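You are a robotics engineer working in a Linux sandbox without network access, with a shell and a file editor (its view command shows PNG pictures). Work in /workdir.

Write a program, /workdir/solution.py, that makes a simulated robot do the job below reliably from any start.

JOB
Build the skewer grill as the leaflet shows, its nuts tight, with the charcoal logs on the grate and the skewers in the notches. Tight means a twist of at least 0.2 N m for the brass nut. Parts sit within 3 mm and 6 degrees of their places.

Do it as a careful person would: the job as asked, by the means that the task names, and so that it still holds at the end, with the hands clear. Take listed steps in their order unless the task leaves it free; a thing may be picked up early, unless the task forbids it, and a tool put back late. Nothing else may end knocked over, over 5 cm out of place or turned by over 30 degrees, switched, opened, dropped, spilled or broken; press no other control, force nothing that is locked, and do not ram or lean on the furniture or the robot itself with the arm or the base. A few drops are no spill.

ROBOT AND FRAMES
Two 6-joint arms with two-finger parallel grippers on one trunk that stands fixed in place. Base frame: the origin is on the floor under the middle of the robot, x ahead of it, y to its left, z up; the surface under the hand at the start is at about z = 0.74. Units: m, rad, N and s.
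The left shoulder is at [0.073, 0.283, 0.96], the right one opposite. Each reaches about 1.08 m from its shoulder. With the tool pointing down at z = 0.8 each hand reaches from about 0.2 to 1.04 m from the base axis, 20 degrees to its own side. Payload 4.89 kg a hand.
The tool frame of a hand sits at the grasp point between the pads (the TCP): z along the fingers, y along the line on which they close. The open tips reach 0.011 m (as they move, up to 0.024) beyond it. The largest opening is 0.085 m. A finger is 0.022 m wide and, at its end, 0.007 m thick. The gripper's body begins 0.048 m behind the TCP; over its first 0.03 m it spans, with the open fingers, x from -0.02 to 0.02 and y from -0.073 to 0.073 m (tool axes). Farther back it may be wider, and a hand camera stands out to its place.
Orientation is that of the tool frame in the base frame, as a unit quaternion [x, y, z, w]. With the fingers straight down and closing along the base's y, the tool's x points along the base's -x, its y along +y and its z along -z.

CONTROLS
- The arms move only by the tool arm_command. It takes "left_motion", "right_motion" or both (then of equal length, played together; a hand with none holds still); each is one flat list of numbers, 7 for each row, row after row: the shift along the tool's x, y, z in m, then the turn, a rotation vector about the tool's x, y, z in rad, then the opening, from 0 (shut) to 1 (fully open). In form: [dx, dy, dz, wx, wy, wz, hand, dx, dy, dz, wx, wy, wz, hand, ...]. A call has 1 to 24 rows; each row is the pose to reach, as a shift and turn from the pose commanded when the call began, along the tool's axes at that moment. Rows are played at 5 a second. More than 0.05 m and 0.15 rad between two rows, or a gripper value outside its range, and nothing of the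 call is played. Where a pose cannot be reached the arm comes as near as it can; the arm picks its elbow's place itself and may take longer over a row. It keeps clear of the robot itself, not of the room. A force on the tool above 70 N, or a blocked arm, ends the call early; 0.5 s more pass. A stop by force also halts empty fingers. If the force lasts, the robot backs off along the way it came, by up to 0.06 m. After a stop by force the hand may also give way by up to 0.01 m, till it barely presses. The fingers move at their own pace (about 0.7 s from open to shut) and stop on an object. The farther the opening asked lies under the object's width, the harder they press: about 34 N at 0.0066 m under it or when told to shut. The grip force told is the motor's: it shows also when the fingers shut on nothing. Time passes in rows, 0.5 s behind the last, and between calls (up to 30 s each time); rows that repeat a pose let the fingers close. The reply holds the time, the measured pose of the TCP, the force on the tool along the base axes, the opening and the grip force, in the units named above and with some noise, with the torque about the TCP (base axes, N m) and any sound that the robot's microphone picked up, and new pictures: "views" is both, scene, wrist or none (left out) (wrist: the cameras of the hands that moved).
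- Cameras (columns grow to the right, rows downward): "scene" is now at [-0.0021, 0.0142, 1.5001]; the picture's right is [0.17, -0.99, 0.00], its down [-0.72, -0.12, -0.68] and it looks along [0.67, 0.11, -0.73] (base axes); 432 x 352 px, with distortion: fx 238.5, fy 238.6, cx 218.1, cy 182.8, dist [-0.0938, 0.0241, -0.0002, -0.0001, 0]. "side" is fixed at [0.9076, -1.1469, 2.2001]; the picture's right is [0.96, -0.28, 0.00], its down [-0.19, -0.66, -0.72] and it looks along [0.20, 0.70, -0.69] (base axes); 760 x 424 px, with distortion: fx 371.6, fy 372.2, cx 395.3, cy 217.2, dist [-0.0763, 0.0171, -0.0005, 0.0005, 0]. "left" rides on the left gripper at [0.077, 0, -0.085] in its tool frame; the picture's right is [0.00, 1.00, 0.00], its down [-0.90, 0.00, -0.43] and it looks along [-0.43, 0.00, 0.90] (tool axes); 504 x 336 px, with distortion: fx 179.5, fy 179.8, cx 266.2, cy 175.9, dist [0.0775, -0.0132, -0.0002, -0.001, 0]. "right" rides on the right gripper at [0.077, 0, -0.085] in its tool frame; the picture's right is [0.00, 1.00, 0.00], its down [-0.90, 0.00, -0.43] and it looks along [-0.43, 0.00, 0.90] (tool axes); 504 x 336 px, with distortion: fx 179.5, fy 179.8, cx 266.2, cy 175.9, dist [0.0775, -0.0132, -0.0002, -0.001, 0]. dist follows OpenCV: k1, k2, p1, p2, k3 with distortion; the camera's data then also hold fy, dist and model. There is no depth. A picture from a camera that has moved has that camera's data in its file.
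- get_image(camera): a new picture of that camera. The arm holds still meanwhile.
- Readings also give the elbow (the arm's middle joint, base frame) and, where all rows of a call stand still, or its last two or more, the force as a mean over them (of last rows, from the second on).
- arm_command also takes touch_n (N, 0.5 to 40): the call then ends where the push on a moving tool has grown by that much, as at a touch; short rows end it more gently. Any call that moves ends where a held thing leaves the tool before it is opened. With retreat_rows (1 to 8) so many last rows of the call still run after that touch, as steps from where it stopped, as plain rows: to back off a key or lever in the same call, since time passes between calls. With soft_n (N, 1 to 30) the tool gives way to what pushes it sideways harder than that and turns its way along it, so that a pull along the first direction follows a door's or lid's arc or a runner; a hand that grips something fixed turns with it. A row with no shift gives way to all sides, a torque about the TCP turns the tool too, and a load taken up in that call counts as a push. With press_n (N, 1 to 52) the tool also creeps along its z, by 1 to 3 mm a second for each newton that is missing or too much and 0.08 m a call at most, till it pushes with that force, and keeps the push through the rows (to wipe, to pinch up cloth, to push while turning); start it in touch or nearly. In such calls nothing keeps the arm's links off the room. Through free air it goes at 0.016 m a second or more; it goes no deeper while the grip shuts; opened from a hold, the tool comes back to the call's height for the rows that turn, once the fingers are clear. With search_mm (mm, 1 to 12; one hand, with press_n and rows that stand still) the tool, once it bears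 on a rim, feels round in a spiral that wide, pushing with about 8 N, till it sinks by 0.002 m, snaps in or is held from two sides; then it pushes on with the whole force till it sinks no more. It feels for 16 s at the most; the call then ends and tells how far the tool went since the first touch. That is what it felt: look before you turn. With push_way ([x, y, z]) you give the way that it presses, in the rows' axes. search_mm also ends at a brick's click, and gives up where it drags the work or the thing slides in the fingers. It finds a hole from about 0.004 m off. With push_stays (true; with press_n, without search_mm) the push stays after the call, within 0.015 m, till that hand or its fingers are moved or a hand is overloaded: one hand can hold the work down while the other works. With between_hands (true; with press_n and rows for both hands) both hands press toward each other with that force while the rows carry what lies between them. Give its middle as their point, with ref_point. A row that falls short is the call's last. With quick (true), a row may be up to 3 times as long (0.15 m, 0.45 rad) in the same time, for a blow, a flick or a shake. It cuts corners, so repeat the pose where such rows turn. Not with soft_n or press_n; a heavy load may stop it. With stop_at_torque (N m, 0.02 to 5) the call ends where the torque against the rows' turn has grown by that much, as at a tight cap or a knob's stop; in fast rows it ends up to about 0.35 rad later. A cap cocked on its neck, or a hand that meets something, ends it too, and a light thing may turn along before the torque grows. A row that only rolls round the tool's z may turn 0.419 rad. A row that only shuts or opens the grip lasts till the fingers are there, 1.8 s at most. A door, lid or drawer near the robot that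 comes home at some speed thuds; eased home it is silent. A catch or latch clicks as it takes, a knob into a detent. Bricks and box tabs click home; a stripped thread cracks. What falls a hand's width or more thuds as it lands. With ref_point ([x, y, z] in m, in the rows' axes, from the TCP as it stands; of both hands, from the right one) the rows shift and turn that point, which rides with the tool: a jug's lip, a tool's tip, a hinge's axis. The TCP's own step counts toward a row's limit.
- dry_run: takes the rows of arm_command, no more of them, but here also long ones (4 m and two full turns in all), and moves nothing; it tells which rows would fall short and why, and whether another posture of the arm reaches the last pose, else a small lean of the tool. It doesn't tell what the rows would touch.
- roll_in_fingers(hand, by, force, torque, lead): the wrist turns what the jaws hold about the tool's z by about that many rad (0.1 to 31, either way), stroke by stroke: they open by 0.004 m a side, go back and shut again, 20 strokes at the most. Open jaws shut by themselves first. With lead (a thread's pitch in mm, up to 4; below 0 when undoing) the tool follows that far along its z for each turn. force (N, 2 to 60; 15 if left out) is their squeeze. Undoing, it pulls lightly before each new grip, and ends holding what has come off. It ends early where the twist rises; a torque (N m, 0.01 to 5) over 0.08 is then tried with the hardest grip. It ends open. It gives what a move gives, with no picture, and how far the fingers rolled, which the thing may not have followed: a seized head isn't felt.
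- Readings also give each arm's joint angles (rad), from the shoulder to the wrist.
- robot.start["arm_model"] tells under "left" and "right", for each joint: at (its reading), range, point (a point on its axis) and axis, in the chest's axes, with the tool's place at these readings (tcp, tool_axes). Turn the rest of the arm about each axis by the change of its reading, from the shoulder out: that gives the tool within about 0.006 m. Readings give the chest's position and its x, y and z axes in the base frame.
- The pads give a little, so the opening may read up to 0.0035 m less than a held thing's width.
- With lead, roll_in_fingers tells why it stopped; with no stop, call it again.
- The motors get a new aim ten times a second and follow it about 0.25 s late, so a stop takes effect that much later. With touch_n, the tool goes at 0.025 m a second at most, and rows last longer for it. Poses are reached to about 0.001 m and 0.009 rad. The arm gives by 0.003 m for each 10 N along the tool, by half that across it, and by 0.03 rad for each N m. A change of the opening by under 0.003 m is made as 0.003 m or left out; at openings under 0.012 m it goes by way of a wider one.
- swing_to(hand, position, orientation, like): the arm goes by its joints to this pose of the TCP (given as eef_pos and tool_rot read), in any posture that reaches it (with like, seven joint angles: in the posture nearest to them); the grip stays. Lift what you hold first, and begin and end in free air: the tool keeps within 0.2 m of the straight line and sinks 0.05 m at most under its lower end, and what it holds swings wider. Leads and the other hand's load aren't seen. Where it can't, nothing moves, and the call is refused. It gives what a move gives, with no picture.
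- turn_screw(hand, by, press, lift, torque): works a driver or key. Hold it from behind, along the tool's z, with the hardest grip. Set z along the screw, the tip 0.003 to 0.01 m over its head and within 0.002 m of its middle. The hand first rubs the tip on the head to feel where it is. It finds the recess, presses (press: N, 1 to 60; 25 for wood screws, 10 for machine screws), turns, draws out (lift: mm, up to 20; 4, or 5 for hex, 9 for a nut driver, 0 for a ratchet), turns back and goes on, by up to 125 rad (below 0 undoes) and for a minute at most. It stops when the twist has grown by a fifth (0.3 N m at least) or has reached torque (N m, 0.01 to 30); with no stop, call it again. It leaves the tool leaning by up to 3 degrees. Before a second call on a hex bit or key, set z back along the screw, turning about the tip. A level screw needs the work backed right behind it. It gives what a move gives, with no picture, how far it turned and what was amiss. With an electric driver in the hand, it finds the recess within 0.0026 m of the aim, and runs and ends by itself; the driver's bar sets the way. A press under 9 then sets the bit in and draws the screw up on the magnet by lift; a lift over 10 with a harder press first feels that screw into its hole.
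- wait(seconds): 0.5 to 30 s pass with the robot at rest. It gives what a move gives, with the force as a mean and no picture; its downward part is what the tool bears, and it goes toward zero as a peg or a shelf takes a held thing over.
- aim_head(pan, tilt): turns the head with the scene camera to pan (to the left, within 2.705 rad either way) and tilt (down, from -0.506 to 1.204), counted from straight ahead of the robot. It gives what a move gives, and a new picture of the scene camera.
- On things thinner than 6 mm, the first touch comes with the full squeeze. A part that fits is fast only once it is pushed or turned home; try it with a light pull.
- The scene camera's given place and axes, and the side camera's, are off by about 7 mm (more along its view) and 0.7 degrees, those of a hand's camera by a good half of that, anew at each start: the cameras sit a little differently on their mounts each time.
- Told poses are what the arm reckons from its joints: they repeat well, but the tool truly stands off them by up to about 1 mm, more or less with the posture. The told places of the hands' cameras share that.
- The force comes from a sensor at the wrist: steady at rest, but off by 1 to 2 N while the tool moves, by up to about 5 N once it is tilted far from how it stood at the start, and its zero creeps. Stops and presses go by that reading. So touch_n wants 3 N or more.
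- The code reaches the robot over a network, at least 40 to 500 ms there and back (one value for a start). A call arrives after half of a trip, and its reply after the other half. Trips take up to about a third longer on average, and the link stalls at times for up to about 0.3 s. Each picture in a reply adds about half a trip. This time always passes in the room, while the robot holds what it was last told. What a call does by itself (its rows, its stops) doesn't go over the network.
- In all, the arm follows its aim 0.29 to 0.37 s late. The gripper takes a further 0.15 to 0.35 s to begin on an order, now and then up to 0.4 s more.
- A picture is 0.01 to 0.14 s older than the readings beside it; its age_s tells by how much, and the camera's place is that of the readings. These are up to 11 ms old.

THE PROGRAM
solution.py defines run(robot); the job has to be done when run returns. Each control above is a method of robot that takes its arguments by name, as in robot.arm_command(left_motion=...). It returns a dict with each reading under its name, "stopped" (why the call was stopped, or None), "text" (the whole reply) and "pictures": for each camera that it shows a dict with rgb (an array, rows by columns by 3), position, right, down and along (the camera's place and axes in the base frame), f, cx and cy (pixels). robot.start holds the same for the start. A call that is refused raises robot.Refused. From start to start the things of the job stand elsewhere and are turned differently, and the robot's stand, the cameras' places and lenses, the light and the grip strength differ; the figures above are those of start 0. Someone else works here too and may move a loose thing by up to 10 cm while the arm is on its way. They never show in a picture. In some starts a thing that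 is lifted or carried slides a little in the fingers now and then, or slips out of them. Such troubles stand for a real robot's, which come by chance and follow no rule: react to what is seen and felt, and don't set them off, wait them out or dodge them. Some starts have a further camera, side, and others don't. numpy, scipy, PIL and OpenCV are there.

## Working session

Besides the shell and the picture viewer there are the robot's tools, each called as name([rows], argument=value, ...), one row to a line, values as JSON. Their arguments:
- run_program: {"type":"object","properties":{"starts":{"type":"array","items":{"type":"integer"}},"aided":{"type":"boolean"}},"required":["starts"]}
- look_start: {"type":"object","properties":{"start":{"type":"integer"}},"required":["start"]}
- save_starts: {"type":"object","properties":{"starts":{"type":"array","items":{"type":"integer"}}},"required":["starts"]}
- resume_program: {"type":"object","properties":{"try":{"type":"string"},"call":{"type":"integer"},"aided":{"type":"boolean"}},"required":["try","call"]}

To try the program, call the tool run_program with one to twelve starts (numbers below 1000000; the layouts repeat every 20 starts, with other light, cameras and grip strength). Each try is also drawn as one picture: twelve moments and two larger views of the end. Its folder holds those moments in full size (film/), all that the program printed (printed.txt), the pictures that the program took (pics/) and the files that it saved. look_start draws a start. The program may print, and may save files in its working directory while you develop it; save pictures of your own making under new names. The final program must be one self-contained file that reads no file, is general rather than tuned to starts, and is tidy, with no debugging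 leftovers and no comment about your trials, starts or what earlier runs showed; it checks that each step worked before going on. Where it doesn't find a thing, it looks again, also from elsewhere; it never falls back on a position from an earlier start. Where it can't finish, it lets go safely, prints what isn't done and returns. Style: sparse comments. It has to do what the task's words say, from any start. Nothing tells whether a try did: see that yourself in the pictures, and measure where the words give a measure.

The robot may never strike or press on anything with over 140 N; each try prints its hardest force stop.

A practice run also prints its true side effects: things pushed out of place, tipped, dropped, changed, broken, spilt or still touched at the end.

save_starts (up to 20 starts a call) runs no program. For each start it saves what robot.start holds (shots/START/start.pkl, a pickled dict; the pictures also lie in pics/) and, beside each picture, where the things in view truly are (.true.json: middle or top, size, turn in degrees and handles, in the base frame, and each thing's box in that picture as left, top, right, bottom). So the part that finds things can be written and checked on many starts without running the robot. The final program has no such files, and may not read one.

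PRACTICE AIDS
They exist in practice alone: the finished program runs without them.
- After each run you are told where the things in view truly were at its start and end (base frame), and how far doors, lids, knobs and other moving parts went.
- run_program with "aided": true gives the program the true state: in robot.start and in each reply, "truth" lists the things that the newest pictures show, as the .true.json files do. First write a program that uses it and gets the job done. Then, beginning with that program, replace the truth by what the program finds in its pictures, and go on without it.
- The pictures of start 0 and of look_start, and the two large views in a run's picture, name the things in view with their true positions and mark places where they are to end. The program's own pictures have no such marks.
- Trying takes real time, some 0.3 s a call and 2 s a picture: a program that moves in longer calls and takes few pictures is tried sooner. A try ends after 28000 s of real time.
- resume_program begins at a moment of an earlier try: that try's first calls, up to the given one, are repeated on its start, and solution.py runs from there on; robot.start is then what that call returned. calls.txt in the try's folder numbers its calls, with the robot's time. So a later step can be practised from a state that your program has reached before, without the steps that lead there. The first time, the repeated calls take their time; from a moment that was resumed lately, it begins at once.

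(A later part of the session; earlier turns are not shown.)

View /workdir/runs/025_start215/film.png

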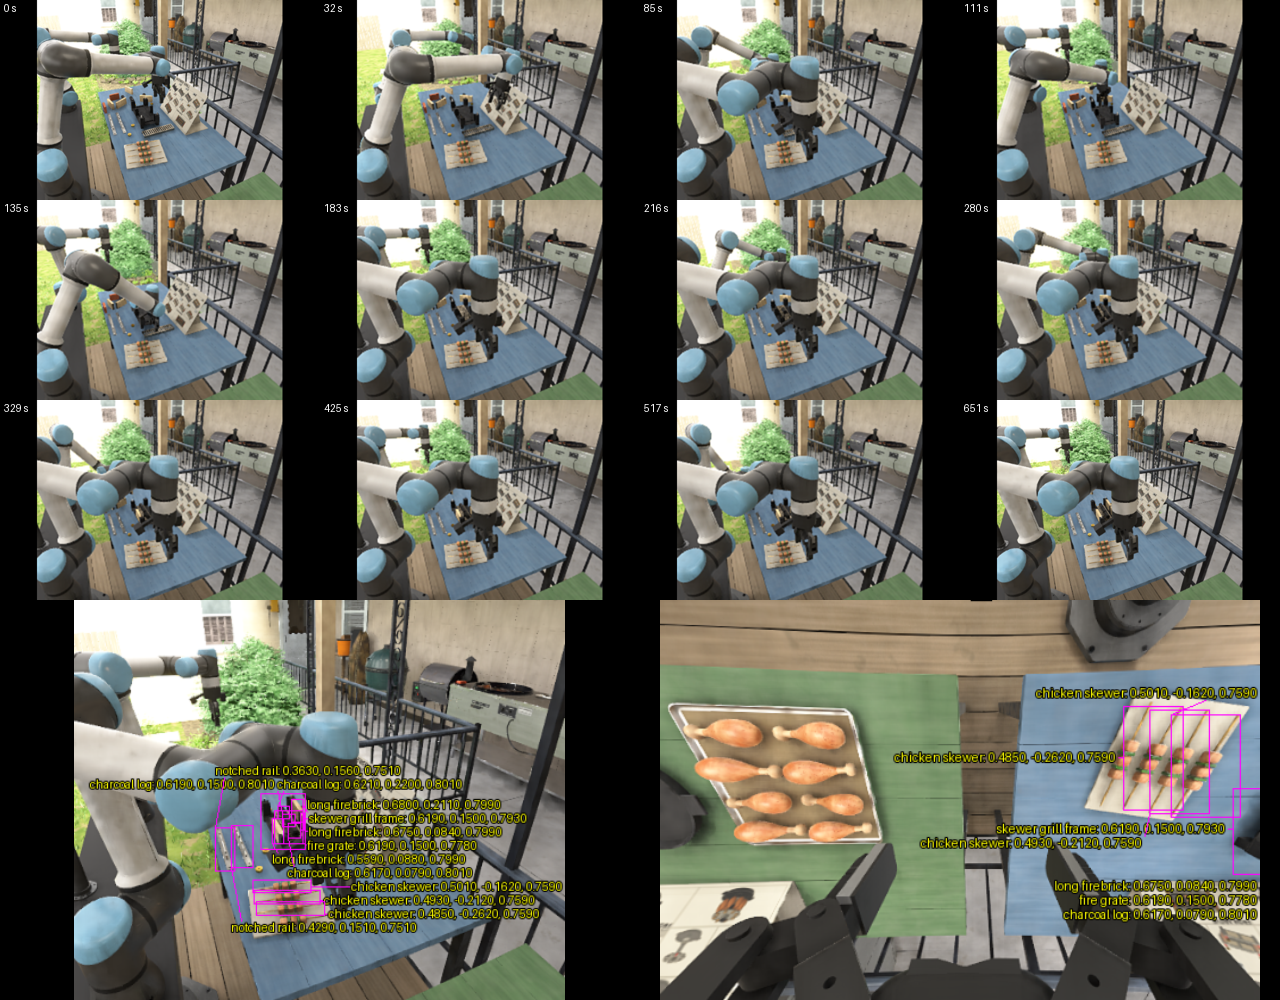

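```bash
cd /workdir && cut -c1-220 runs/025_start215/notes.txt | head -120
```

```text
10     confirmed [('leaflet', 870, 30, 877, 0.94)]
10     confirmed [('frame', 619, 150, 805, 0.84)]
10     confirmed [('board', 485, -251, 744, 0.61)]
10     confirmed [('grate', 647, -69, 749, 0.89), ('grate', 573, -251, 757, 0.34)]
10     confirmed [('rail', 428, 151, 751, 0.87), ('rail', 363, 156, 751, 0.89), ('rail', 586, -288, 759, 0.31)]
10     confirmed [('short brick', 346, 370, 770, 0.89), ('short brick', 460, 545, 770, 0.95), ('short brick', 461, 536, 770, 0.49)]
10     confirmed [('long brick', 719, 396, 770, 0.84), ('long brick', 492, 399, 770, 0.97), ('long brick', 403, 415, 770, 0.88)]
10     confirmed [('log', 728, 488, 754, 0.94), ('log', 603, 472, 754, 0.97), ('log', 538, 528, 754, 0.92)]
10     confirmed [('skewer', 492, -213, 759, 0.72), ('skewer', 484, -263, 759, 0.71), ('skewer', 475, -314, 759, 0.72), ('skewer', 500, -162, 759, 0.7), ('skewer', 335, 766, 751, 0.41)]
10     point 0.626 0.348 8 10
10     point 0.669 0.413 5 9
10     point 0.63 0.39 7 9
10     point 0.605 0.421 8 10
10     confirmed [('nut', 745, 317, 747, 0.92), ('nut', 597, 353, 747, 0.83), ('nut', 450, -36, 747, 0.65), ('nut', 500, 60, 747, 0.64)]
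15 camera left [2.9 -1.0 -10.6 1.2 -5.2 3.4] frame [618.7 149.7]
22 camera right [5.2 3.2 -1.1 -8.6 -2.4 5.7] frame [619.3 149.5]
25     point 0.318 0.652 14 11
25     point 0.387 0.756 12 8
25     point 0.399 0.686 12 10
25     point 0.363 0.668 13 11
25 choose grate [646.6 -69.0] (0, 0) 3.02 right lean 0 gcost 2.8 open 85.2 roll 0
26   part [1.0 -0.4 0.0 -0.0 0.0 -2.2] 0.885
27   part [0.0 0.4 0.0 -0.0 -0.0 -1.2] 0.82
29   part [0.1 0.1 0.0 -0.0 0.0 1.0] 0.787
30   shut 58 [-0.8 -1.6 0.5] [0.2 -0.2 -0.6 -1.9 -6.0 0.6]
30   gripped [-0.1 0.2 0.1 -0.0 -0.2 2.5]
31   held [-0.1 0.0 0.0 0.0 -0.1 0.3] 0.724 F [0.0 -0.4 -5.2] open 58
32   held [0.0 0.1 0.1 -0.0 -0.1 0.4] 0.742 F [-0.8 -1.1 -4.5] open 58
32   frame [-0.0 -0.0 0.4 -0.0 0.0 2.0] 0.902
33   held [0.0 -0.0 0.1 -0.0 -0.1 0.4] 0.747 F [0.1 -0.7 -4.5] open 58
33   frame [0.2 0.1 -0.2 0.0 0.0 -2.2] 0.902
34   off [-0.0 0.2 12.1 5.7 -0.1 0.9] (0, 0, 0)
35   in row 5 (right hand): TOUCH [-0.3 0.3 2.4 2.9 -0.1 0.9] [-0.3 0.0 -3.2]
40   frame [-0.4 0.0 0.0 -0.0 0.0 -0.0] 0.841
40     hunt long brick [374.8 -68.1 875.4] up [0.0 -0.0 100.0] yaw -90.2 0.311 0.754 0.00716
40     hunt long brick [391.2 -80.3 859.0] up [0.0 -0.0 100.0] yaw -92.7 0.303 0.626 0.0066
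40     hunt long brick [374.9 -66.7 875.5] up [0.0 -0.0 100.0] yaw -90.2 0.296 0.738 0.0072
40     stays nut [0.6 -0.9 0.0 -0.0 -0.0 0.0] 0.636
40     stays nut [-0.6 0.5 0.0 -0.0 0.0 0.0] 0.979
40     stays nut [-0.4 -0.1 0.0 0.0 0.0 0.0] 0.846
40   sits grate (0, 0) [-0.0 -0.2 1.6 -0.7 -1.7 0.1] 0.924
40 choose log [603.6 472.5] (0, 0) 0.497 left lean 0 gcost 0 open 52 roll 0
42   part [-0.6 -0.2 0.0 0.0 -0.0 -0.1] 0.96
43   part [-0.2 -0.1 0.0 0.0 0.0 -2.0] 1
45   part [0.1 -0.4 0.0 0.0 0.0 -0.9] 1
46   shut 32.4 [-0.3 -0.1 0.6] [0.1 -0.7 0.8 3.0 5.6 -0.9]
46   gripped [0.1 -0.2 0.0 0.0 0.1 -6.6]
47   held [-0.0 0.0 0.0 0.0 0.1 0.1] 1 F [0.3 -0.5 -1.5] open 32.4
48   held [-0.0 -0.0 0.0 -0.0 0.1 -0.6] 0.942 F [0.2 -0.1 -0.3] open 32.4
48   frame [0.3 0.3 -0.1 0.0 -0.0 2.5] 0.86
49   held [0.0 0.0 0.0 0.0 0.0 0.1] 0.9 F [0.0 -0.5 -0.3] open 32.4
49   frame [-0.1 0.0 -0.4 0.0 -0.0 -0.2] 0.857
52   off [0.4 -0.3 5.2 1.4 1.6 5.1] (0, 0, 0)
53   in row 3 (left hand): TOUCH [0.5 -0.5 0.6 1.5 -1.2 2.2] [-0.2 -0.3 0.5]
55 choose log [728.3 488.4] (-70.5, 0) 0.224 left lean 0 gcost 0 open 62 roll 0
56   part [-0.2 -0.2 0.0 0.0 0.0 -2.9] 0.92
57   part [-0.5 -0.2 0.0 0.0 0.0 -1.1] 1
59   part [0.0 -0.2 0.0 0.0 0.0 -0.6] 1
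60   shut 32 [0.5 0.1 -0.3] [0.1 -0.3 0.1 -1.6 -1.1 3.2]
60   gripped [-0.1 -0.2 0.0 0.0 0.0 1.0]
61   held [-0.0 0.0 0.0 0.0 0.1 -0.2] 1 F [0.1 -0.2 -1.2] open 32
62   held [-0.0 -0.0 0.0 0.0 0.1 -0.3] 0.966 F [0.0 -0.5 -0.8] open 32
62   frame [0.2 0.2 0.3 0.0 -0.0 -0.3] 0.855
63   held [0.0 -0.0 0.0 0.0 0.1 -0.2] 0.966 F [0.3 -0.4 -0.2] open 32
63   frame [-0.6 -0.1 0.0 0.0 0.0 0.5] 0.857
67   off [0.0 0.5 4.7 -7.0 -2.3 -2.1] (0, 0, 0)
68   in row 3 (left hand): TOUCH [-0.3 0.0 0.0 1.5 -5.0 6.4] [0.4 -0.3 0.3]
70 choose log [539.3 524.4] (70.5, 0) 0.939 left lean 0 gcost 0.096 open 44 roll 0
71   part [3.6 0.5 0.0 -0.0 -0.0 12.9] 0.98
72   part [-0.1 0.1 0.0 -0.0 0.0 3.7] 1
74   part [-0.1 -0.4 0.0 0.0 0.0 -2.7] 0.98
75   shut 32.4 [-0.2 -0.6 -0.1] [-0.1 -0.1 -0.1 -2.9 2.8 4.2]
75   gripped [0.0 -0.1 0.0 -0.0 0.0 4.4]
76   held [-0.0 0.1 0.0 0.0 0.0 0.8] 0.97 F [-0.1 -0.4 -1.2] open 32.4
77   held [-0.0 0.0 0.0 0.0 0.0 0.4] 0.939 F [0.4 -0.3 -0.3] open 32.4
77   frame [0.4 -0.2 -0.2 -0.0 -0.0 0.5] 0.893
78   held [0.0 -0.1 0.0 0.0 -0.0 -0.8] 0.939 F [-0.2 -0.2 -0.2] open 32.4
78   frame [-0.3 -0.1 0.3 -0.0 -0.0 0.3] 0.922
82   off [0.3 0.4 4.4 0.0 2.9 -1.2] (0, 0, 0)
83   in row 3 (left hand): TOUCH [-0.1 -0.3 -0.0 -1.4 1.4 -1.2] [0.0 -0.2 0.0]
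88   frame [0.6 0.4 -0.7 -0.0 0.0 -0.3] 0.83
88     hunt long brick [473.5 -52.2 937.6] up [0.0 -0.0 100.0] yaw 5.16 -0.45 0 0.000388
88     hunt long brick [476.0 -45.8 945.3] up [0.0 0.0 100.0] yaw 7.19 -0.45 0 0.000203
88     hunt long brick [532.2 -92.7 938.8] up [0.0 0.0 100.0] yaw -41 -0.45 0 0
88     stays nut [0.4 1.1 0.0 0.0 -0.0 -0.0] 0.803
88     stays nut [0.5 -0.4 -0.0 -0.0 0.0 0.0] 0.803
88     stays nut [0.2 0.4 0.0 0.0 0.0 0.0] 0.769
88   sits log (0, 0) [0.9 -0.4 0.1 -0.0 -0.1 8.0] 0.915
88   sits log (-70.5, 0) [-0.3 0.1 0.1 0.3 0.1 7.7] 0.938
88   sits log (70.5, 0) [-0.3 -0.4 0.1 0.2 -0.1 -4.9] 0.93
88 choose long brick [719.4 395.5] (-63.4, 58.0) 0.176 left lean 0 gcost 0 open 48 roll 0
89   part [-0.2 -0.2 -0.0 -0.0 -0.0 -1.5] 1
90   part [0.1 0.2 -0.0 0.0 -0.0 1.9] 1
92   part [-0.3 -0.4 -0.0 0.0 0.0 5.3] 0.986
93   shut 18 [0.2 -0.1 0.0] [0.1 -0.5 -0.3 5.2 -3.5 1.1]
93   gripped [0.1 -0.2 -0.0 -0.0 0.1 -2.2]
94   held [-0.0 -0.0 -0.0 -0.0 0.1 -1.1] 1 F [0.3 -0.3 -2.5] open 18
95   held [0.0 0.1 -0.0 -0.0 -0.0 0.6] 1 F [0.1 -0.1 -1.8] open 18
95   frame [-0.1 0.1 0.5 0.0 0.0 -0.4] 0.804
96   held [0.0 0.0 -0.0 0.0 -0.0 -0.4] 1 F [0.5 -0.1 -1.7] open 18
96   frame [-0.0 -0.1 0.3 -0.0 0.0 -0.2] 0.812
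99   off [-0.3 0.2 63.2 -0.1 2.3 -2.5] (0, 0, 0)
100   in row 15 (left hand): TOUCH [0.2 0.3 -0.0 1.3 0.9 -2.5] [0.2 -0.2 0.4]
102 choose long brick [493.0 399.1] (-63.4, -58.0) 0.291 left lean 0 gcost 0 open 48 roll 0
103   part [-0.6 0.5 -0.0 0.0 0.0 9.9] 0.957
104   part [-0.0 0.1 -0.0 -0.0 0.0 0.6] 1
106   part [0.3 -0.2 -0.0 -0.0 -0.0 -0.7] 0.986
107   shut 18 [0.0 -0.3 -0.5] [0.3 -0.2 -0.4 -8.2 -0.4 -4.5]
107   gripped [0.0 0.5 -0.0 -0.0 -0.0 0.3]
108   held [0.0 0.0 -0.0 -0.0 -0.1 0.2] 1 F [-0.3 0.0 -2.7] open 18
110   held [-0.0 -0.1 -0.0 -0.1 0.1 2.3] 1 F [0.1 -0.2 -2.0] open 18
110   frame [-0.3 -0.3 -0.4 -0.0 -0.0 -0.6] 0.789
111   held [-0.0 -0.1 -0.0 -0.0 0.1 0.8] 1 F [-0.2 0.3 -2.1] open 18
111   frame [0.0 -0.4 -0.0 0.0 0.0 -1.1] 0.778
115   off [0.2 -0.7 62.4 -4.5 7.6 -2.6] (0, 0, 0)
116   in row 15 (left hand): TOUCH [0.4 0.3 0.1 1.3 -3.7 -2.6] [0.1 -0.3 0.1]
118 choose long brick [403.9 413.4] (63.4, -58.0) 0.646 left lean 0 gcost 0 open 48 roll 0
119   part [2.0 0.1 -0.0 -0.0 -0.0 23.3] 0.243
119 TROUBLE the long brick is not where it was [403.0 412.4 899.5]
122     hunt long brick [623.1 646.0 768.3] up [-0.0 0.0 100.0] yaw -68.1 1.47 0.952 0.494
```

```bash
cd /workdir && cat src/30_find.py src/35_hunt.py
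```

```text
# ---------------------------------------------------------------- finding things by colour

BLUE, DARK, GREY, BEIGE, RED, MEAT, BRASS, GREEN, UNSEEN = range(9)

# Class, then mean and spread of ln(R/G), ln(G/B) and ln(brightness), all counted from the table's colour.
COLOURS = [(BLUE, (0.0, 0.0, -0.2), (0.055, 0.05, 0.5)), (DARK, (0.2, 0.15, -0.95), (0.05, 0.05, 0.3)),
           (GREY, (0.22, 0.21, 0.15), (0.05, 0.05, 0.35)), (BEIGE, (0.31, 0.4, 0.0), (0.05, 0.055, 0.45)),
           (BEIGE, (0.23, 0.32, 0.45), (0.05, 0.045, 0.12)), (RED, (0.72, 0.43, -0.3), (0.08, 0.07, 0.5)),
           (MEAT, (0.5, 0.53, 0.0), (0.07, 0.07, 0.4)), (BRASS, (0.38, 0.9, 0.0), (0.08, 0.17, 0.5)),
           (GREEN, (0.05, 0.65, -0.3), (0.1, 0.2, 0.5))]

# Classes of a thing's colour, height of the plan in which it is looked for, and its length and width there.
LOOKS = {'frame': ((DARK,), 28, 295, 141), 'grate': ((DARK, GREY, BEIGE), 12, 225, 58), 'log': ((DARK,), 20, 60, 28),
         'long brick': ((BEIGE,), 57, 116, 18), 'short brick': ((RED,), 57, 89, 18), 'rail': ((GREY, DARK), 5, 296, 22),
         'nut': ((BRASS,), 12, 22, 22), 'skewer': ((MEAT, GREEN), 20, 78, 22), 'leaflet': ((GREY,), 5, 420, 40),
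         'board': ((GREY, BEIGE, MEAT, GREEN), 8, 226, 226)}
# The evidence from which a thing counts as found, where that isn't 0.5.
SURE = {'leaflet': 0.4, 'frame': 0.4, 'board': 0.4, 'long brick': 0.65, 'short brick': 0.6, 'grate': 0.55, 'rail': 0.55}
CELL = 2.5 * MM
WORKTOP = (0.2, 1.25, -0.85, 0.9)


def labels(view):
    if not hasattr(view, 'labels'):
        image = cv2.GaussianBlur(view.rgb.astype(np.float32), (0, 0), 0.7) + 8
        bluish = (image[..., 2] > 1.12 * image[..., 0]) & (image[..., 1] > 1.06 * image[..., 0]) & (image[..., 2] > 80) & (view.free > 0)
        if bluish.mean() > 0.08 or view.camera.blue is None:
            view.camera.blue = np.median(image[bluish], axis=0) if bluish.any() else np.array([115, 140, 170])
        r, g, b = np.log(image / view.camera.blue).astype(np.float32).transpose(2, 0, 1)
        features = np.stack([r - g, g - b, (r + g + b) / 3], -1)
        cost = [(((features - np.float32(mean)) / np.float32(spread)) ** 2).sum(-1) for _, mean, spread in COLOURS]
        view.labels = np.array([c[0] for c in COLOURS], np.uint8)[np.argmin(cost, axis=0)]
        view.labels[view.free == 0] = UNSEEN
    return view.labels


def plan_view(views, classes, z, area):
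    """For each cell of a level plane, the share of the views that show these classes there."""
    x0, x1, y0, y1 = area
    rows, cols = int((x1 - x0) / CELL / 4) + 1, int((y1 - y0) / CELL / 4) + 1
    i, j = np.mgrid[:rows, :cols] * 4 + 1.5
    points = np.stack([x0 + i * CELL, y0 + j * CELL, np.full(i.shape, z)], -1)
    value, trust = np.zeros(9, np.float32), np.full(9, 0.5, np.float32)
    value[list(classes)] = trust[list(classes)] = trust[BLUE] = 1
    trust[UNSEEN] = 0
    total, weight = 0, 0.02
    for view in views:
        pixels, steep = (cv2.resize(a.astype(np.float32), None, fx=4, fy=4)
                         for a in (view.project(points), unit(view.T[:3, 3] - points)[..., 2] ** 3))
        seen = sample(labels(view), pixels, cv2.INTER_NEAREST)
        total, weight = total + value[seen] * steep, weight + trust[seen] * steep
    return total / weight


def table_outline(views):
    blue = cv2.morphologyEx((plan_view(views, (BLUE,), TABLE, WORKTOP) > 0.6).astype(np.uint8), cv2.MORPH_OPEN, np.ones((9, 9)))
    _, parts, stats, _ = cv2.connectedComponentsWithStats(blue)
    cells = np.argwhere(np.isin(parts, 1 + np.flatnonzero(stats[1:, 4] > 0.2 * stats[1:, 4].max(initial=0))))
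    return (cv2.boxPoints(cv2.minAreaRect(cells.astype(np.float32))) * CELL + WORKTOP[::2]).astype(np.float32)


def proposals(kind, views, area, count, allowed):
    """The likeliest places of an upright thing on the table: rectangles of its colour with none around them."""
    classes, height, length, width = LOOKS[kind]
    plan = plan_view(views, classes, TABLE + height * MM, area)
    a, b = length * MM / CELL / 2, width * MM / CELL / 2
    size = int(np.hypot(a, b)) + 7
    i, j = np.mgrid[-size:size + 1, -size:size + 1]
    best, turn = np.full(plan.shape, -1, np.float32), np.zeros(plan.shape)
    for yaw in np.arange(0, np.pi * (2 if kind == 'leaflet' else 1), min(0.25, 2.5 / a)):
        u, v = i * np.cos(yaw) + j * np.sin(yaw), j * np.cos(yaw) - i * np.sin(yaw)
        out = np.maximum(abs(u) - a, abs(v) - b)
        inside, ring = out < -0.3, (out > 0.8) & (out < 5)
        sides, ends = ring & (abs(u) < a) & ((v < 0) | (kind != 'leaflet')), ring & (abs(v) < b)
        kernel = inside / inside.sum() - 0.7 * sides / sides.sum() - 0.3 * ends / ends.sum()
        score = cv2.filter2D(plan, -1, kernel.astype(np.float32), borderType=cv2.BORDER_CONSTANT)
        turn[score > best] = yaw
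        best = np.maximum(best, score)
    found = []
    i, j = np.indices(best.shape)
    best[~allowed(np.stack([area[0] + i * CELL, area[2] + j * CELL], -1))] = -1
    for _ in range(count):
        at = np.unravel_index(best.argmax(), best.shape)
        if best[at] < 0.25:
            break
        yaw = turn[at]
        T = pose((area[0] + at[0] * CELL, area[2] + at[1] * CELL, TABLE), yaw)
        found.append(Thing(kind, T @ pose((0, -0.02 * (kind == 'leaflet'), 0))))
        u, v = (i - at[0]) * np.cos(yaw) + (j - at[1]) * np.sin(yaw), (j - at[1]) * np.cos(yaw) - (i - at[0]) * np.sin(yaw)
        best[(abs(u) < 1.6 * a) & (abs(v) < 1.6 * b)] = -1
    return found


def within(outline, xy, margin=0.0):
    """Whether points lie inside a convex outline, by at least the margin."""
    inward = unit(np.roll(outline, -1, 0) - outline)[:, ::-1] * (-1, 1)
    inward *= np.sign(inward[0] @ (outline.mean(0) - outline[0]))
    return (xy @ inward.T - (outline * inward).sum(1)).min(-1) > margin


def evidence(things, views, others):
    """How well the pictures bear things out where they are believed to be: 0 to 1, or None if they are out of sight."""
    colours, edges = [], []
    for view, thing in itertools.product(views, things):
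        rest, classes, eye = [t for t in others if t is not thing], LOOKS[thing.kind][0], view.T[:3, 3]
        points = apply(thing.T, thing.shape.inner)
        points = points[unhidden(view, points, rest)]
        e = Edges(thing, view, gradient_of(view), rest + [thing])
        if len(points) > 10 and e.rim.sum() > 5:
            colours.append(np.isin(sample(labels(view), view.project(points)[None], cv2.INTER_NEAREST)[0], classes))
            points, _, offset, weight = e.measure(1.5)
            alike = hidden_from(eye, points + 0.2 * unit(points - eye), [t for t in rest if LOOKS[t.kind][0] == classes])
            edges.append(np.maximum((abs(offset) < 1.2) & (weight > 0.15), 0.5 * alike)[e.rim])
    return min(1, 0.15 + np.concatenate(colours).mean()) * np.concatenate(edges).mean() if colours else None


def settle(thing, views, others, slack, reaches=FINE):
    fit([thing], views, others, slack, reaches)
    return evidence([thing], views, others)


def nearest_views(views, thing):
    return sorted(views, key=lambda v: np.linalg.norm(v.T[:3, 3] - thing.middle))[:10]


def guesses(kind, count, views, known, table, area=WORKTOP):
    """Rough places on the table or the board where things of a kind seem to lie, apart from those known."""
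    def allowed(xy):
        free = within(table, xy, 0.06 if kind in ('leaflet', 'board') else 0.003)
        for thing in known:
            if thing.kind != 'board' or kind == 'board':
                free &= ~within(thing.footprint(), xy, -0.12 if (thing.kind, kind) == ('leaflet', 'board') else -0.005)
        return free

    found = proposals(kind, views, area, count, allowed)
    for thing, board in itertools.product(found, [t for t in known if t.kind == 'board']):
        thing.T = raised(thing.T, BOARD * MM * within(board.footprint(), thing.middle[:2]))
    return found


def confirmed(found, count, views, known, table):
    """The best of the guesses that the pictures bear out."""
    scores = {t: settle(t, nearest_views(views, t), known, ON_TABLE, ROUGH) or 0 for t in found}
    note('    confirmed', [(t.kind, *(t.middle * 1000).round().astype(int).tolist(), round(float(s), 2)) for t, s in scores.items() if s > 0.3])  #DBG
    kept = []
    for thing in sorted(found, key=lambda t: -scores[t]):
        if (scores[thing] > SURE.get(thing.kind, 0.5) and within(table, thing.middle[:2])
                and not any(within(t.footprint(), thing.middle[:2], -0.003) for t in kept)):
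            kept.append(thing)
    return kept[:count]


def find_point(skewer, views, others):
    """Turns a skewer's axes end for end where the pictures show that its stick tapers at the other end."""
    along, aside = np.meshgrid(np.r_[77:87, 94:102], np.arange(-6, 6.1, 0.5))
    tapers = {1: [], -1: []}
    for view, end in itertools.product(views, tapers):
        points = apply(skewer.T, np.stack([end * along, aside, np.full(along.shape, 11)], -1) * MM)
        if unhidden(view, points[::12, ::17].reshape(-1, 3), [t for t in others if t is not skewer]).all():
            red, _, blue = sample(view.rgb, view.project(points)).astype(float).transpose(2, 0, 1)
            wood = (red - blue) - (red - blue)[[0, -1]].mean(0)
            shaft, tip = wood[:, :10].sum(), wood[:, 10:].sum()
            if shaft > 1000:
                tapers[end].append((np.clip(tip / shaft, 0, 1), np.linalg.norm(view.T[:3, 3] - points[0, 0]) ** -2))
    ahead, behind = (np.average([0.5] + [t for t, _ in seen], weights=[0.1] + [w for _, w in seen]) for seen in tapers.values())
    note('    point', ahead, behind, len(tapers[1]), len(tapers[-1]))  #DBG
    if ahead > behind:
        skewer.T = skewer.T @ pose(yaw=np.pi)


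# ---------------------------------------------------------------- finding a part that may lie any way up

TONES = {'table': {BLUE: 1}, 'frame': {DARK: 0.95, GREEN: 0.05}, 'board': {GREY: 0.95, BEIGE: 0.1}, 'log': {DARK: 1},
         'grate': {GREY: 0.45, BEIGE: 0.5, DARK: 0.05, GREEN: 0.02}, 'long brick': {BEIGE: 1}, 'short brick': {RED: 1},
         'rail': {GREY: 0.85, DARK: 0.12, BEIGE: 0.03}, 'nut': {BRASS: 0.75, GREEN: 0.15, BEIGE: 0.08},
         'skewer': {MEAT: 0.5, BEIGE: 0.25, GREEN: 0.1, BRASS: 0.05}}
# Rolls about a part's length that leave its outline much the same.
LIKENESSES = {'grate': (0, np.pi), 'nut': (0, np.pi), 'log': (0, np.pi / 6), 'rail': np.arange(6) * np.pi / 3}
SHELVES = (0, BOARD, FLOOR, FLOOR + 18, POST, POST + 2, POST + 5)
FOCAL, CENTRE = 120, np.array([170, 115])
RAYS = np.stack([*np.meshgrid(*(np.arange(-c, c + 1) / FOCAL for c in CENTRE)), np.ones(2 * CENTRE[::-1] + 1)], -1).astype(np.float32)


def tones(kind):
    """How likely each class of colour is on a kind of thing; anything may show on unknown ground."""
    return np.array([0.03 + TONES[kind].get(tone, 0) if kind in TONES else 1 for tone in range(UNSEEN + 1)], np.float32)


class Surprise:
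    """A view without its distortion: where its colours speak for a kind of part rather than for the things known."""

    def __init__(self, view, kind, known, table):
        self.T = view.T
        world = RAYS @ self.T[:3, :3].T
        self.depth = (TABLE - self.T[2, 3]) / np.minimum(world[..., 2], -0.05)
        behind = np.where(within(table, self.T[:2, 3] + world[..., :2] * self.depth[..., None], 0.015), len(known), -1)
        for number, thing in enumerate(known):
            behind[self.paint(thing, self.depth)] = number
        seen = sample(labels(view), view.project(apply(self.T, RAYS)), cv2.INTER_NEAREST)
        expected = np.array([tones(k) for k in [t.kind for t in known] + ['table', None]])[behind, seen]
        gain = np.clip(np.log(tones(kind)[seen] / cv2.dilate(expected, np.ones((3, 3)))) / 2.5, -1, 1) * (seen != UNSEEN)
        self.gain = cv2.GaussianBlur(gain, (0, 0), 0.7)

    def paint(self, thing, depth):
        """Enters a thing in a picture of depths. Tells which rays now end on it."""
        T, covered = inv(self.T) @ thing.T, np.zeros(depth.shape, bool)
        for solid, planes in zip(thing.shape.solids, thing.shape.planes):
            corners = apply(T, solid)
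            pixels = corners[:, :2] / np.maximum(corners[:, 2:], 0.01) * FOCAL + CENTRE
            (x0, y0), (x1, y1) = np.clip([pixels.min(0), pixels.max(0) + 2], 0, 2 * CENTRE + 1).astype(int)
            planes = (planes @ inv(T)).astype(np.float32)
            slope = RAYS[y0:y1, x0:x1] @ planes[:, :3].T
            t = -planes[:, 3] / np.where(slope == 0, 1e-9, slope)
            enter, leave = np.where(slope < 0, t, 0).max(-1), np.where(slope >= 0, t, 9).min(-1)
            hit = enter < np.minimum(leave, depth[y0:y1, x0:x1])
            depth[y0:y1, x0:x1][hit] = enter[hit]
            covered[y0:y1, x0:x1] |= hit
        return covered

    def at(self, points):
        """For points in the camera's axes: the gain, and whether a known thing hides them."""
        z = np.maximum(points[..., 2], 0.02)
        x, y = (np.clip(points[..., k] / z * FOCAL + CENTRE[k] + 0.5, 0, 2 * CENTRE[k]).astype(np.int32) for k in (0, 1))
        hidden = z > self.depth[y, x] + 0.002
        return self.gain[y, x] * ~hidden, hidden

    def sources(self, count, random):
        """Points along the rays that the known things leave unexplained."""
        odds = np.maximum(self.gain.ravel().astype(float) - 0.15, 1e-9)
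        rays = random.choice(len(odds), count, p=odds / odds.sum())
        depth = self.depth.ravel()[rays] - 0.16 * random.random(count) ** 2
        return apply(self.T, RAYS.reshape(-1, 3)[rays] * depth[:, None])


def worth(shape, poses, surprises, some):
    """How much of what is unexplained a shape would explain in each pose: 1 at best, for one that shows its mean outline."""
    points, normals, bare = shape.skin
    points, normals, bare = points[some], normals[some], bare[:, some]
    total, buried, ideal = 0, True, 0
    for surprise in surprises:
        T = (inv(surprise.T) @ poses).astype(np.float32)
        seen = points @ T[:, :3, :3].transpose(0, 2, 1) + T[:, None, :3, 3]
        eyes = -np.einsum('nij,ni->nj', T[:, :3, :3], T[:, :3, 3])
        facing = np.maximum(eyes @ normals.T - (points * normals).sum(1), 0) * bare[(eyes @ DIRECTIONS.T).argmax(1)]
        gain, hidden = surprise.at(seen)
        total = total + (gain * facing / np.maximum(seen[..., 2], 0.05) ** 3).mean(1)
        buried = buried & hidden
        ideal += 0.25 / (surprise.T[2, 3] - TABLE) ** 2
    return total / ideal - 0.5 * buried.mean(1)


def explained(part, surprises):
    """As worth, but from the part's exact outline."""
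    total = sum(s.gain[s.paint(part, s.depth + 0.002)].sum() for s in surprises)
    return total / sum(part.shape.area / 4 * (FOCAL / (s.T[2, 3] - TABLE)) ** 2 for s in surprises)


def swarm(kind, surprises, allowed):
    """Rough poses of a stray part: random tries, of which the best are shaken ever more gently."""
    shape, random = SHAPES[kind], np.random.default_rng(0)
    spots = np.vstack([surprise.sources(8000, random) for surprise in surprises])
    spots = spots[allowed(spots[:, :2])]
    spots = spots[np.argsort(-sum(s.at(apply(inv(s.T), spots))[0] for s in surprises))[:1 + len(spots) // 4]]
    if not len(spots):
        return []
    count = 8000
    ups = [group[random.integers(len(group))] for group, _, _ in RESTS[kind] for _ in range(12)]
    turns = (Rotation.from_rotvec(random.normal(size=(count, 3)) * random.choice((0.02, 0.25, 0.8), (count, 1)) * (1, 1, 0))
             * Rotation.from_rotvec(random.random((count, 1)) * 2 * np.pi * Z)
             * Rotation.from_rotvec(random.choice([turning(up, Z) for up in ups], count)))
    poses = np.tile(np.eye(4), (count, 1, 1))
    poses[:, :3, :3], poses[:, :3, 3] = turns.as_matrix(), random.choice(spots, count) - turns.apply(random.choice(shape.inner, count))
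    levers = np.array([np.hypot(*np.delete(shape.high - shape.middle, k)) for k in range(3)])

    def rated(poses, stride):
        some = slice(random.integers(stride), None, stride)
        return np.concatenate([worth(shape, poses[k:k + 500], surprises, some) for k in range(0, len(poses), 500)])

    scores = rated(poses, 12)
    for kept, step in zip(np.geomspace(250, 30, 40).astype(int), np.geomspace(0.012, 0.0015, 40)):
        best = np.argsort(-scores)[:kept]
        shake = random.normal(size=(kept, 12, 6)) * step * random.choice((0, 0.4, 1.3), (kept, 12, 6))
        shake[:, 0] = 0
        moves = np.tile(np.eye(4), (kept, 12, 1, 1))
        moves[..., :3, :3] = Rotation.from_rotvec((shake[..., 3:] / levers).reshape(-1, 3)).as_matrix().reshape(kept, 12, 3, 3)
        moves[..., :3, 3] = shake[..., :3] + shape.middle - moves[..., :3, :3] @ shape.middle
        tries = poses[best, None] @ moves
        scores = rated(tries.reshape(-1, 4, 4), 1 + kept // 20).reshape(kept, 12)
        poses, scores = tries[np.arange(kept), scores.argmax(1)], scores.max(1)
    distinct = []
    for T in poses[np.argsort(-scores)]:
        if all(shape.depth(apply(inv(other) @ T, shape.corners)).min() < -0.005 for other in distinct):
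            distinct.append(T)
    return distinct[:4]


def at_rest(part):
    """The part in each of the ways of lying level that are near its pose."""
    for ups, _, _ in RESTS[part.kind]:
        up = max((part.T[:3, :3] @ up for up in ups), key=lambda up: up[2])
        if up[2] > np.cos(1.1):
            yield Thing(part.kind, turn_about(part.middle, turning(up, Z)) @ part.T)


def hunt(kind, views, known, table, allowed):
    """The stray part of a kind that the pictures show best, or None."""
    surprises = [Surprise(view, kind, known, table) for view in views]
    shape, found = SHAPES[kind], []

    def rate(part, slack, bonus):
        shown = settle(part, nearest_views(views, part), known, slack, ROUGH) or 0
        gain = explained(part, surprises)
        gap, height = clearance(shape, part.T, known), part.bottom - TABLE
        amiss = max(-gap, -height, gap * (height > 0.0005 or not bonus))
        part.right_axes()
        found.append((shown + gain + bonus - np.clip(40 * (amiss - 0.001), 0, 0.5), shown, gain, part))

    def rate_near(rough):
        part = Thing(kind, rough)
        rate(part, leeway(10, 10, 10, 0.3, 0.3, 0.3, pose(shape.middle)), 0)
        for level in at_rest(part):
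            steps = [TABLE + shelf * MM - level.bottom for shelf in SHELVES]
            for step in [step for step in steps if abs(step) < 0.012]:
                rate(Thing(kind, raised(level.T, step)), level_leeway(level), 0.17)
            rate(level, level_leeway(level, 10), 0.05)

    rolls, random = [turn_about(shape.middle, roll * X) for roll in LIKENESSES.get(kind, (0,))], np.random.default_rng(0)
    for rough, roll in itertools.product(swarm(kind, surprises, allowed), rolls):
        rate_near(rough @ roll)
    for _ in range(20 if found else 0):
        found.sort(key=lambda entry: -entry[0])
        if found[0][2] < 0:
            break
        shake = random.normal(size=6) * (0.008, 0.005, 0.005, 0.3, 0.03, 0.03)
        rate_near(found[random.integers(3) % len(found)][3].T @ twist(shake) @ rolls[random.integers(len(rolls))])
    found.sort(key=lambda entry: -entry[0])
    for score, shown, gain, part in found[:globals().get("SHOWN", 3)]: note('    hunt', kind, part.middle * 1000, 'up', part.T[2, :3] * 100, 'yaw', np.degrees(yaw_of(part.T)), score, shown, gain)  #DBG
    return next((part for score, shown, gain, part in found if shown > 0.45 and gain > 0.05 and score > 0.65 and allowed(part.middle[:2])), None)
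```

```bash
cd /workdir && cut -c1-220 runs/025_start215/notes.txt | tail -n +120
```

```text
122     hunt long brick [623.1 646.0 768.3] up [-0.0 0.0 100.0] yaw -68.1 1.47 0.952 0.494
122     hunt long brick [623.1 646.0 768.3] up [-0.0 0.0 100.0] yaw -68.1 1.47 0.948 0.494
122     hunt long brick [623.1 646.0 768.3] up [-0.0 0.0 100.0] yaw -68.1 1.47 0.948 0.494
122     stays short brick [0.0 0.1 -0.0 0.0 -0.0 7.5] 0.987
122     stays short brick [0.3 0.2 -0.0 0.0 0.0 -3.5] 0.921
125   frame [0.1 0.6 -0.3 -0.0 0.0 1.5] 0.839
125     hunt long brick [465.2 378.7 861.0] up [-0.0 0.0 100.0] yaw -78.4 0.897 0.863 0.364
125     hunt long brick [465.2 378.7 861.0] up [-0.0 0.0 100.0] yaw -78.3 0.897 0.863 0.364
125     hunt long brick [467.4 377.5 864.0] up [-0.0 0.0 100.0] yaw -78.4 0.891 0.857 0.364
125     hunt long brick [479.4 -39.1 938.2] up [-0.0 -100.0 0.0] yaw -37.4 -0.45 0 0
125     hunt long brick [464.3 -42.2 907.2] up [-0.0 -100.0 0.0] yaw -40.8 -0.45 0 0
125     hunt long brick [483.4 -40.7 931.3] up [-0.0 100.0 0.0] yaw -37.1 -0.45 0 0
125     stays nut [-0.6 -0.2 -0.0 0.0 -0.0 -0.0] 0.643
125     stays nut [-0.6 0.5 -0.0 0.0 0.0 0.0] 0.716
125     stays nut [-0.4 -0.1 -0.0 0.0 0.0 -0.0] 0.783
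125   sits log (0, 0) [0.9 -0.5 0.1 -0.1 -0.1 8.5] 0.917
125   sits log (-70.5, 0) [-0.4 -0.0 0.0 -0.1 0.1 6.7] 0.916
125   sits log (70.5, 0) [-0.3 -0.4 0.0 0.1 -0.2 -3.7] 0.934
125   sits long brick (-63.4, 58.0) [-0.3 0.6 -0.3 0.1 -0.8 -2.4] 0.974
125   sits long brick (-63.4, -58.0) [0.5 0.1 -0.2 -0.2 0.2 -5.9] 0.985
128     hunt long brick [403.0 415.0 770.0] up [-0.0 -0.0 100.0] yaw -78 1.17 0.665 0.332
128     hunt long brick [403.0 415.0 770.0] up [-0.0 -0.0 100.0] yaw -78 1.17 0.665 0.332
128     hunt long brick [403.0 415.0 770.0] up [-0.0 -0.0 100.0] yaw -78 1.17 0.665 0.332
128     hunt long brick [621.7 644.2 770.0] up [-0.0 0.0 100.0] yaw -67.9 1.3 0.972 0.159
128     hunt long brick [621.7 644.2 770.0] up [-0.0 0.0 100.0] yaw -67.9 1.3 0.972 0.159
128     hunt long brick [621.7 644.2 770.0] up [-0.0 0.0 100.0] yaw -67.9 1.3 0.972 0.159
128     stays short brick [-0.1 -0.3 -0.0 0.0 -0.0 4.9] 0.879
128     stays short brick [-0.3 -0.1 -0.0 0.0 0.0 5.5] 0.99
128     stays nut [0.4 -0.3 -0.0 0.0 0.0 -0.0] 0.838
128     stays long brick [-0.0 -0.0 -0.0 -0.0 0.0 -0.0] 0.665
139     stays leaflet [0.3 0.2 0.0 0.0 -0.0 0.1] 0.919
139   frame [-0.1 -0.3 -0.1 -0.0 0.0 0.1] 0.814
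139     stays board [-0.5 -0.1 0.0 0.0 -0.0 -2.3] 0.638
139     hunt long brick [621.8 644.5 770.0] up [-0.0 -0.0 100.0] yaw 112 1.05 0.755 0.12
139     hunt long brick [621.8 644.5 770.0] up [-0.0 -0.0 100.0] yaw 112 1.05 0.755 0.12
139     hunt long brick [621.8 644.5 770.0] up [-0.0 -0.0 100.0] yaw 112 1.05 0.755 0.12
139     stays rail [-0.3 0.5 -0.0 -0.0 0.0 1.5] 0.917
139     stays rail [-0.3 0.5 0.0 -0.0 0.0 2.6] 0.901
139     stays short brick [-0.3 0.1 -0.0 0.0 -0.0 -18.2] 0.984
139     stays short brick [-0.4 0.2 -0.0 0.0 0.0 -0.9] 0.97
139     stays skewer [-0.3 -0.3 0.0 0.0 0.0 -0.5] 0.765
139     stays skewer [-0.1 -0.4 0.0 -0.0 0.0 -0.1] 0.767
139     stays skewer [0.1 -0.1 -0.0 -0.0 -0.0 5.3] 0.75
139     stays skewer [-0.4 0.3 0.0 0.0 0.0 -1.1] 0.754
139     stays nut [-0.5 -0.2 -0.0 -0.0 0.0 -0.0] 0.896
139     stays nut [-0.4 0.3 0.0 -0.0 0.0 0.0] 0.776
139     stays nut [0.6 -0.7 0.0 -0.0 -0.0 0.0] 0.713
139     stays nut [0.4 -0.6 0.0 -0.0 -0.0 -0.0] 0.737
139     stays long brick [0.7 -0.1 -0.0 -0.0 -0.0 0.3] 0.94
139     stays long brick [0.0 0.0 -0.0 -0.0 0.0 0.0] 0.755
142     hunt long brick [622.4 644.7 770.0] up [0.0 -0.0 100.0] yaw 112 0.641 0.378 0.0934
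142     hunt long brick [622.4 644.7 770.0] up [0.0 -0.0 100.0] yaw 112 0.641 0.378 0.0934
142     hunt long brick [622.4 644.7 770.0] up [0.0 -0.0 100.0] yaw 112 0.641 0.378 0.0934
142     stays short brick [0.8 0.1 -0.0 -0.0 -0.0 13.8] 0.978
142 choose long brick [403.1 414.2] (63.4, -58.0) 0.674 left lean 0 gcost 0 open 48 roll 0
143   part [-0.6 0.2 -0.0 0.0 -0.0 -1.8] 1
144   part [-0.1 -0.2 -0.0 -0.0 -0.0 -0.9] 1
146   part [-0.3 0.3 -0.0 -0.0 0.0 2.3] 0.949
147   shut 18 [0.0 -0.4 0.1] [-0.2 -0.1 0.2 0.3 -2.8 -0.2]
147   gripped [-0.2 -0.3 -0.0 -0.0 0.1 0.6]
148   held [0.0 -0.0 -0.0 -0.0 0.0 -0.1] 1 F [0.1 0.1 -2.9] open 18
149   held [0.0 -0.1 -0.0 -0.0 -0.0 -1.5] 0.988 F [-0.3 0.4 -2.2] open 18
149   frame [0.1 -0.1 0.4 0.0 -0.0 0.5] 0.79
150   held [0.0 -0.0 -0.0 -0.0 -0.1 -0.2] 0.988 F [0.1 -0.1 -1.9] open 18
150   frame [0.2 0.2 0.3 0.0 -0.0 0.0] 0.821
151   off [-0.0 -0.1 63.2 -2.8 -2.9 1.8] (0, 0, 0)
152   in row 15 (left hand): TOUCH [0.3 0.5 -0.2 2.8 -2.8 -1.0] [-0.4 -0.2 -0.7]
157   frame [-0.3 0.1 -0.6 0.0 0.0 0.8] 0.808
157     hunt long brick [494.1 -80.6 889.0] up [100.0 -0.0 0.0] yaw -55.6 -0.287 0.26 -0.217
157     hunt long brick [494.7 -77.3 892.0] up [100.0 -0.0 0.0] yaw -61.5 -0.295 0.254 -0.218
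157     hunt long brick [493.6 -80.3 887.0] up [100.0 0.0 0.0] yaw -111 -0.316 0.237 -0.223
157     stays nut [0.6 0.5 -0.0 0.0 0.0 -0.0] 0.721
157     stays nut [-0.6 0.0 0.0 0.0 0.0 0.0] 0.796
157     stays nut [-0.2 0.2 0.0 0.0 0.0 0.0] 0.781
157   sits log (0, 0) [1.0 -0.5 0.1 -0.1 -0.1 7.9] 0.926
157   sits log (-70.5, 0) [-0.3 -0.0 0.1 -0.0 -0.0 8.0] 0.927
157   sits log (70.5, 0) [-0.3 -0.4 0.1 0.1 -0.2 -2.4] 0.932
157   sits long brick (-63.4, 58.0) [-0.0 0.5 -0.2 -0.4 -0.3 1.2] 0.973
157   sits long brick (-63.4, -58.0) [0.5 -0.1 -0.0 -0.4 0.4 -4.9] 0.985
157   sits long brick (63.4, -58.0) [0.2 0.9 -0.2 -0.4 -0.6 0.2] 0.948
160   frame [0.2 0.1 -0.0 0.0 -0.0 -2.1] 0.797
160     hunt long brick [474.9 -120.2 892.0] up [100.0 0.0 0.0] yaw 146 -0.348 0 -0.0177
160     hunt long brick [488.0 -129.2 887.0] up [100.0 -0.0 0.0] yaw -21.3 -0.352 0 -0.0221
160     hunt long brick [488.4 -127.0 889.0] up [100.0 -0.0 0.0] yaw 148 -0.352 0 -0.0224
160     stays nut [-0.1 -0.3 0.0 0.0 0.0 -0.0] 0.804
160     stays nut [0.4 0.3 0.0 -0.0 -0.0 0.0] 0.775
160     stays nut [0.2 0.6 0.0 0.0 0.0 0.0] 0.843
160   sits log (0, 0) [0.9 -0.4 0.2 0.0 -0.2 5.8] 0.931
160   sits log (-70.5, 0) [-0.2 0.1 0.2 0.1 0.1 8.6] 0.918
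160   sits log (70.5, 0) [-0.4 -0.3 0.1 0.2 -0.0 -2.5] 0.934
160   sits long brick (-63.4, 58.0) [-0.1 0.5 -0.1 -0.4 -0.5 -0.8] 0.978
160   sits long brick (-63.4, -58.0) [0.3 -0.1 -0.0 -0.4 0.4 -4.9] 0.987
160   sits long brick (63.4, -58.0) [0.2 0.7 -0.1 -0.8 -0.4 0.8] 0.963
171     stays leaflet [0.2 -0.0 0.0 0.0 -0.0 0.7] 0.915
171   frame [-0.2 -0.3 0.3 -0.0 0.0 1.0] 0.818
171     stays board [0.6 -0.0 0.0 0.0 -0.0 -1.4] 0.592
171     hunt long brick [622.1 644.5 770.0] up [-0.0 -0.0 100.0] yaw 112 1.02 0.734 0.112
171     hunt long brick [622.1 644.5 770.0] up [-0.0 -0.0 100.0] yaw 112 1.02 0.734 0.112
171     hunt long brick [622.1 644.5 770.0] up [-0.0 -0.0 100.0] yaw 112 1.02 0.734 0.112
171     stays rail [0.4 -0.0 -0.0 -0.0 0.0 0.6] 0.869
171     stays rail [0.4 -0.1 -0.0 -0.0 0.0 0.6] 0.934
171     stays short brick [-0.5 0.1 -0.0 0.0 -0.0 -8.9] 0.961
171     stays short brick [0.1 -0.2 -0.0 0.0 0.0 -1.3] 0.929
171     stays skewer [-0.1 -0.1 0.0 0.0 0.0 -1.3] 0.705
171     stays skewer [-0.5 -0.3 0.0 -0.0 0.0 -1.4] 0.722
171     stays skewer [-0.2 -0.2 -0.0 -0.0 0.0 0.0] 0.758
171     stays skewer [-0.5 -0.5 0.0 0.0 -0.0 -1.1] 0.695
171     stays nut [-0.7 -0.2 0.0 0.0 0.0 -0.0] 0.902
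171     stays nut [-0.1 0.1 0.0 -0.0 -0.0 0.0] 0.71
171     stays nut [0.7 -0.4 0.0 -0.0 -0.0 0.0] 0.662
171     stays nut [0.4 -0.6 0.0 0.0 -0.0 -0.0] 0.607
171     stays long brick [-0.0 -0.0 -0.0 -0.0 0.0 0.0] 0.734
174     hunt long brick [622.1 644.5 770.0] up [0.0 -0.0 100.0] yaw 112 0.639 0.381 0.0885
174     hunt long brick [622.1 644.5 770.0] up [0.0 -0.0 100.0] yaw 112 0.639 0.381 0.0885
174     hunt long brick [622.1 644.5 770.0] up [0.0 -0.0 100.0] yaw 112 0.639 0.381 0.0885
174     stays short brick [0.4 0.2 -0.0 -0.0 -0.0 10.9] 0.966
```

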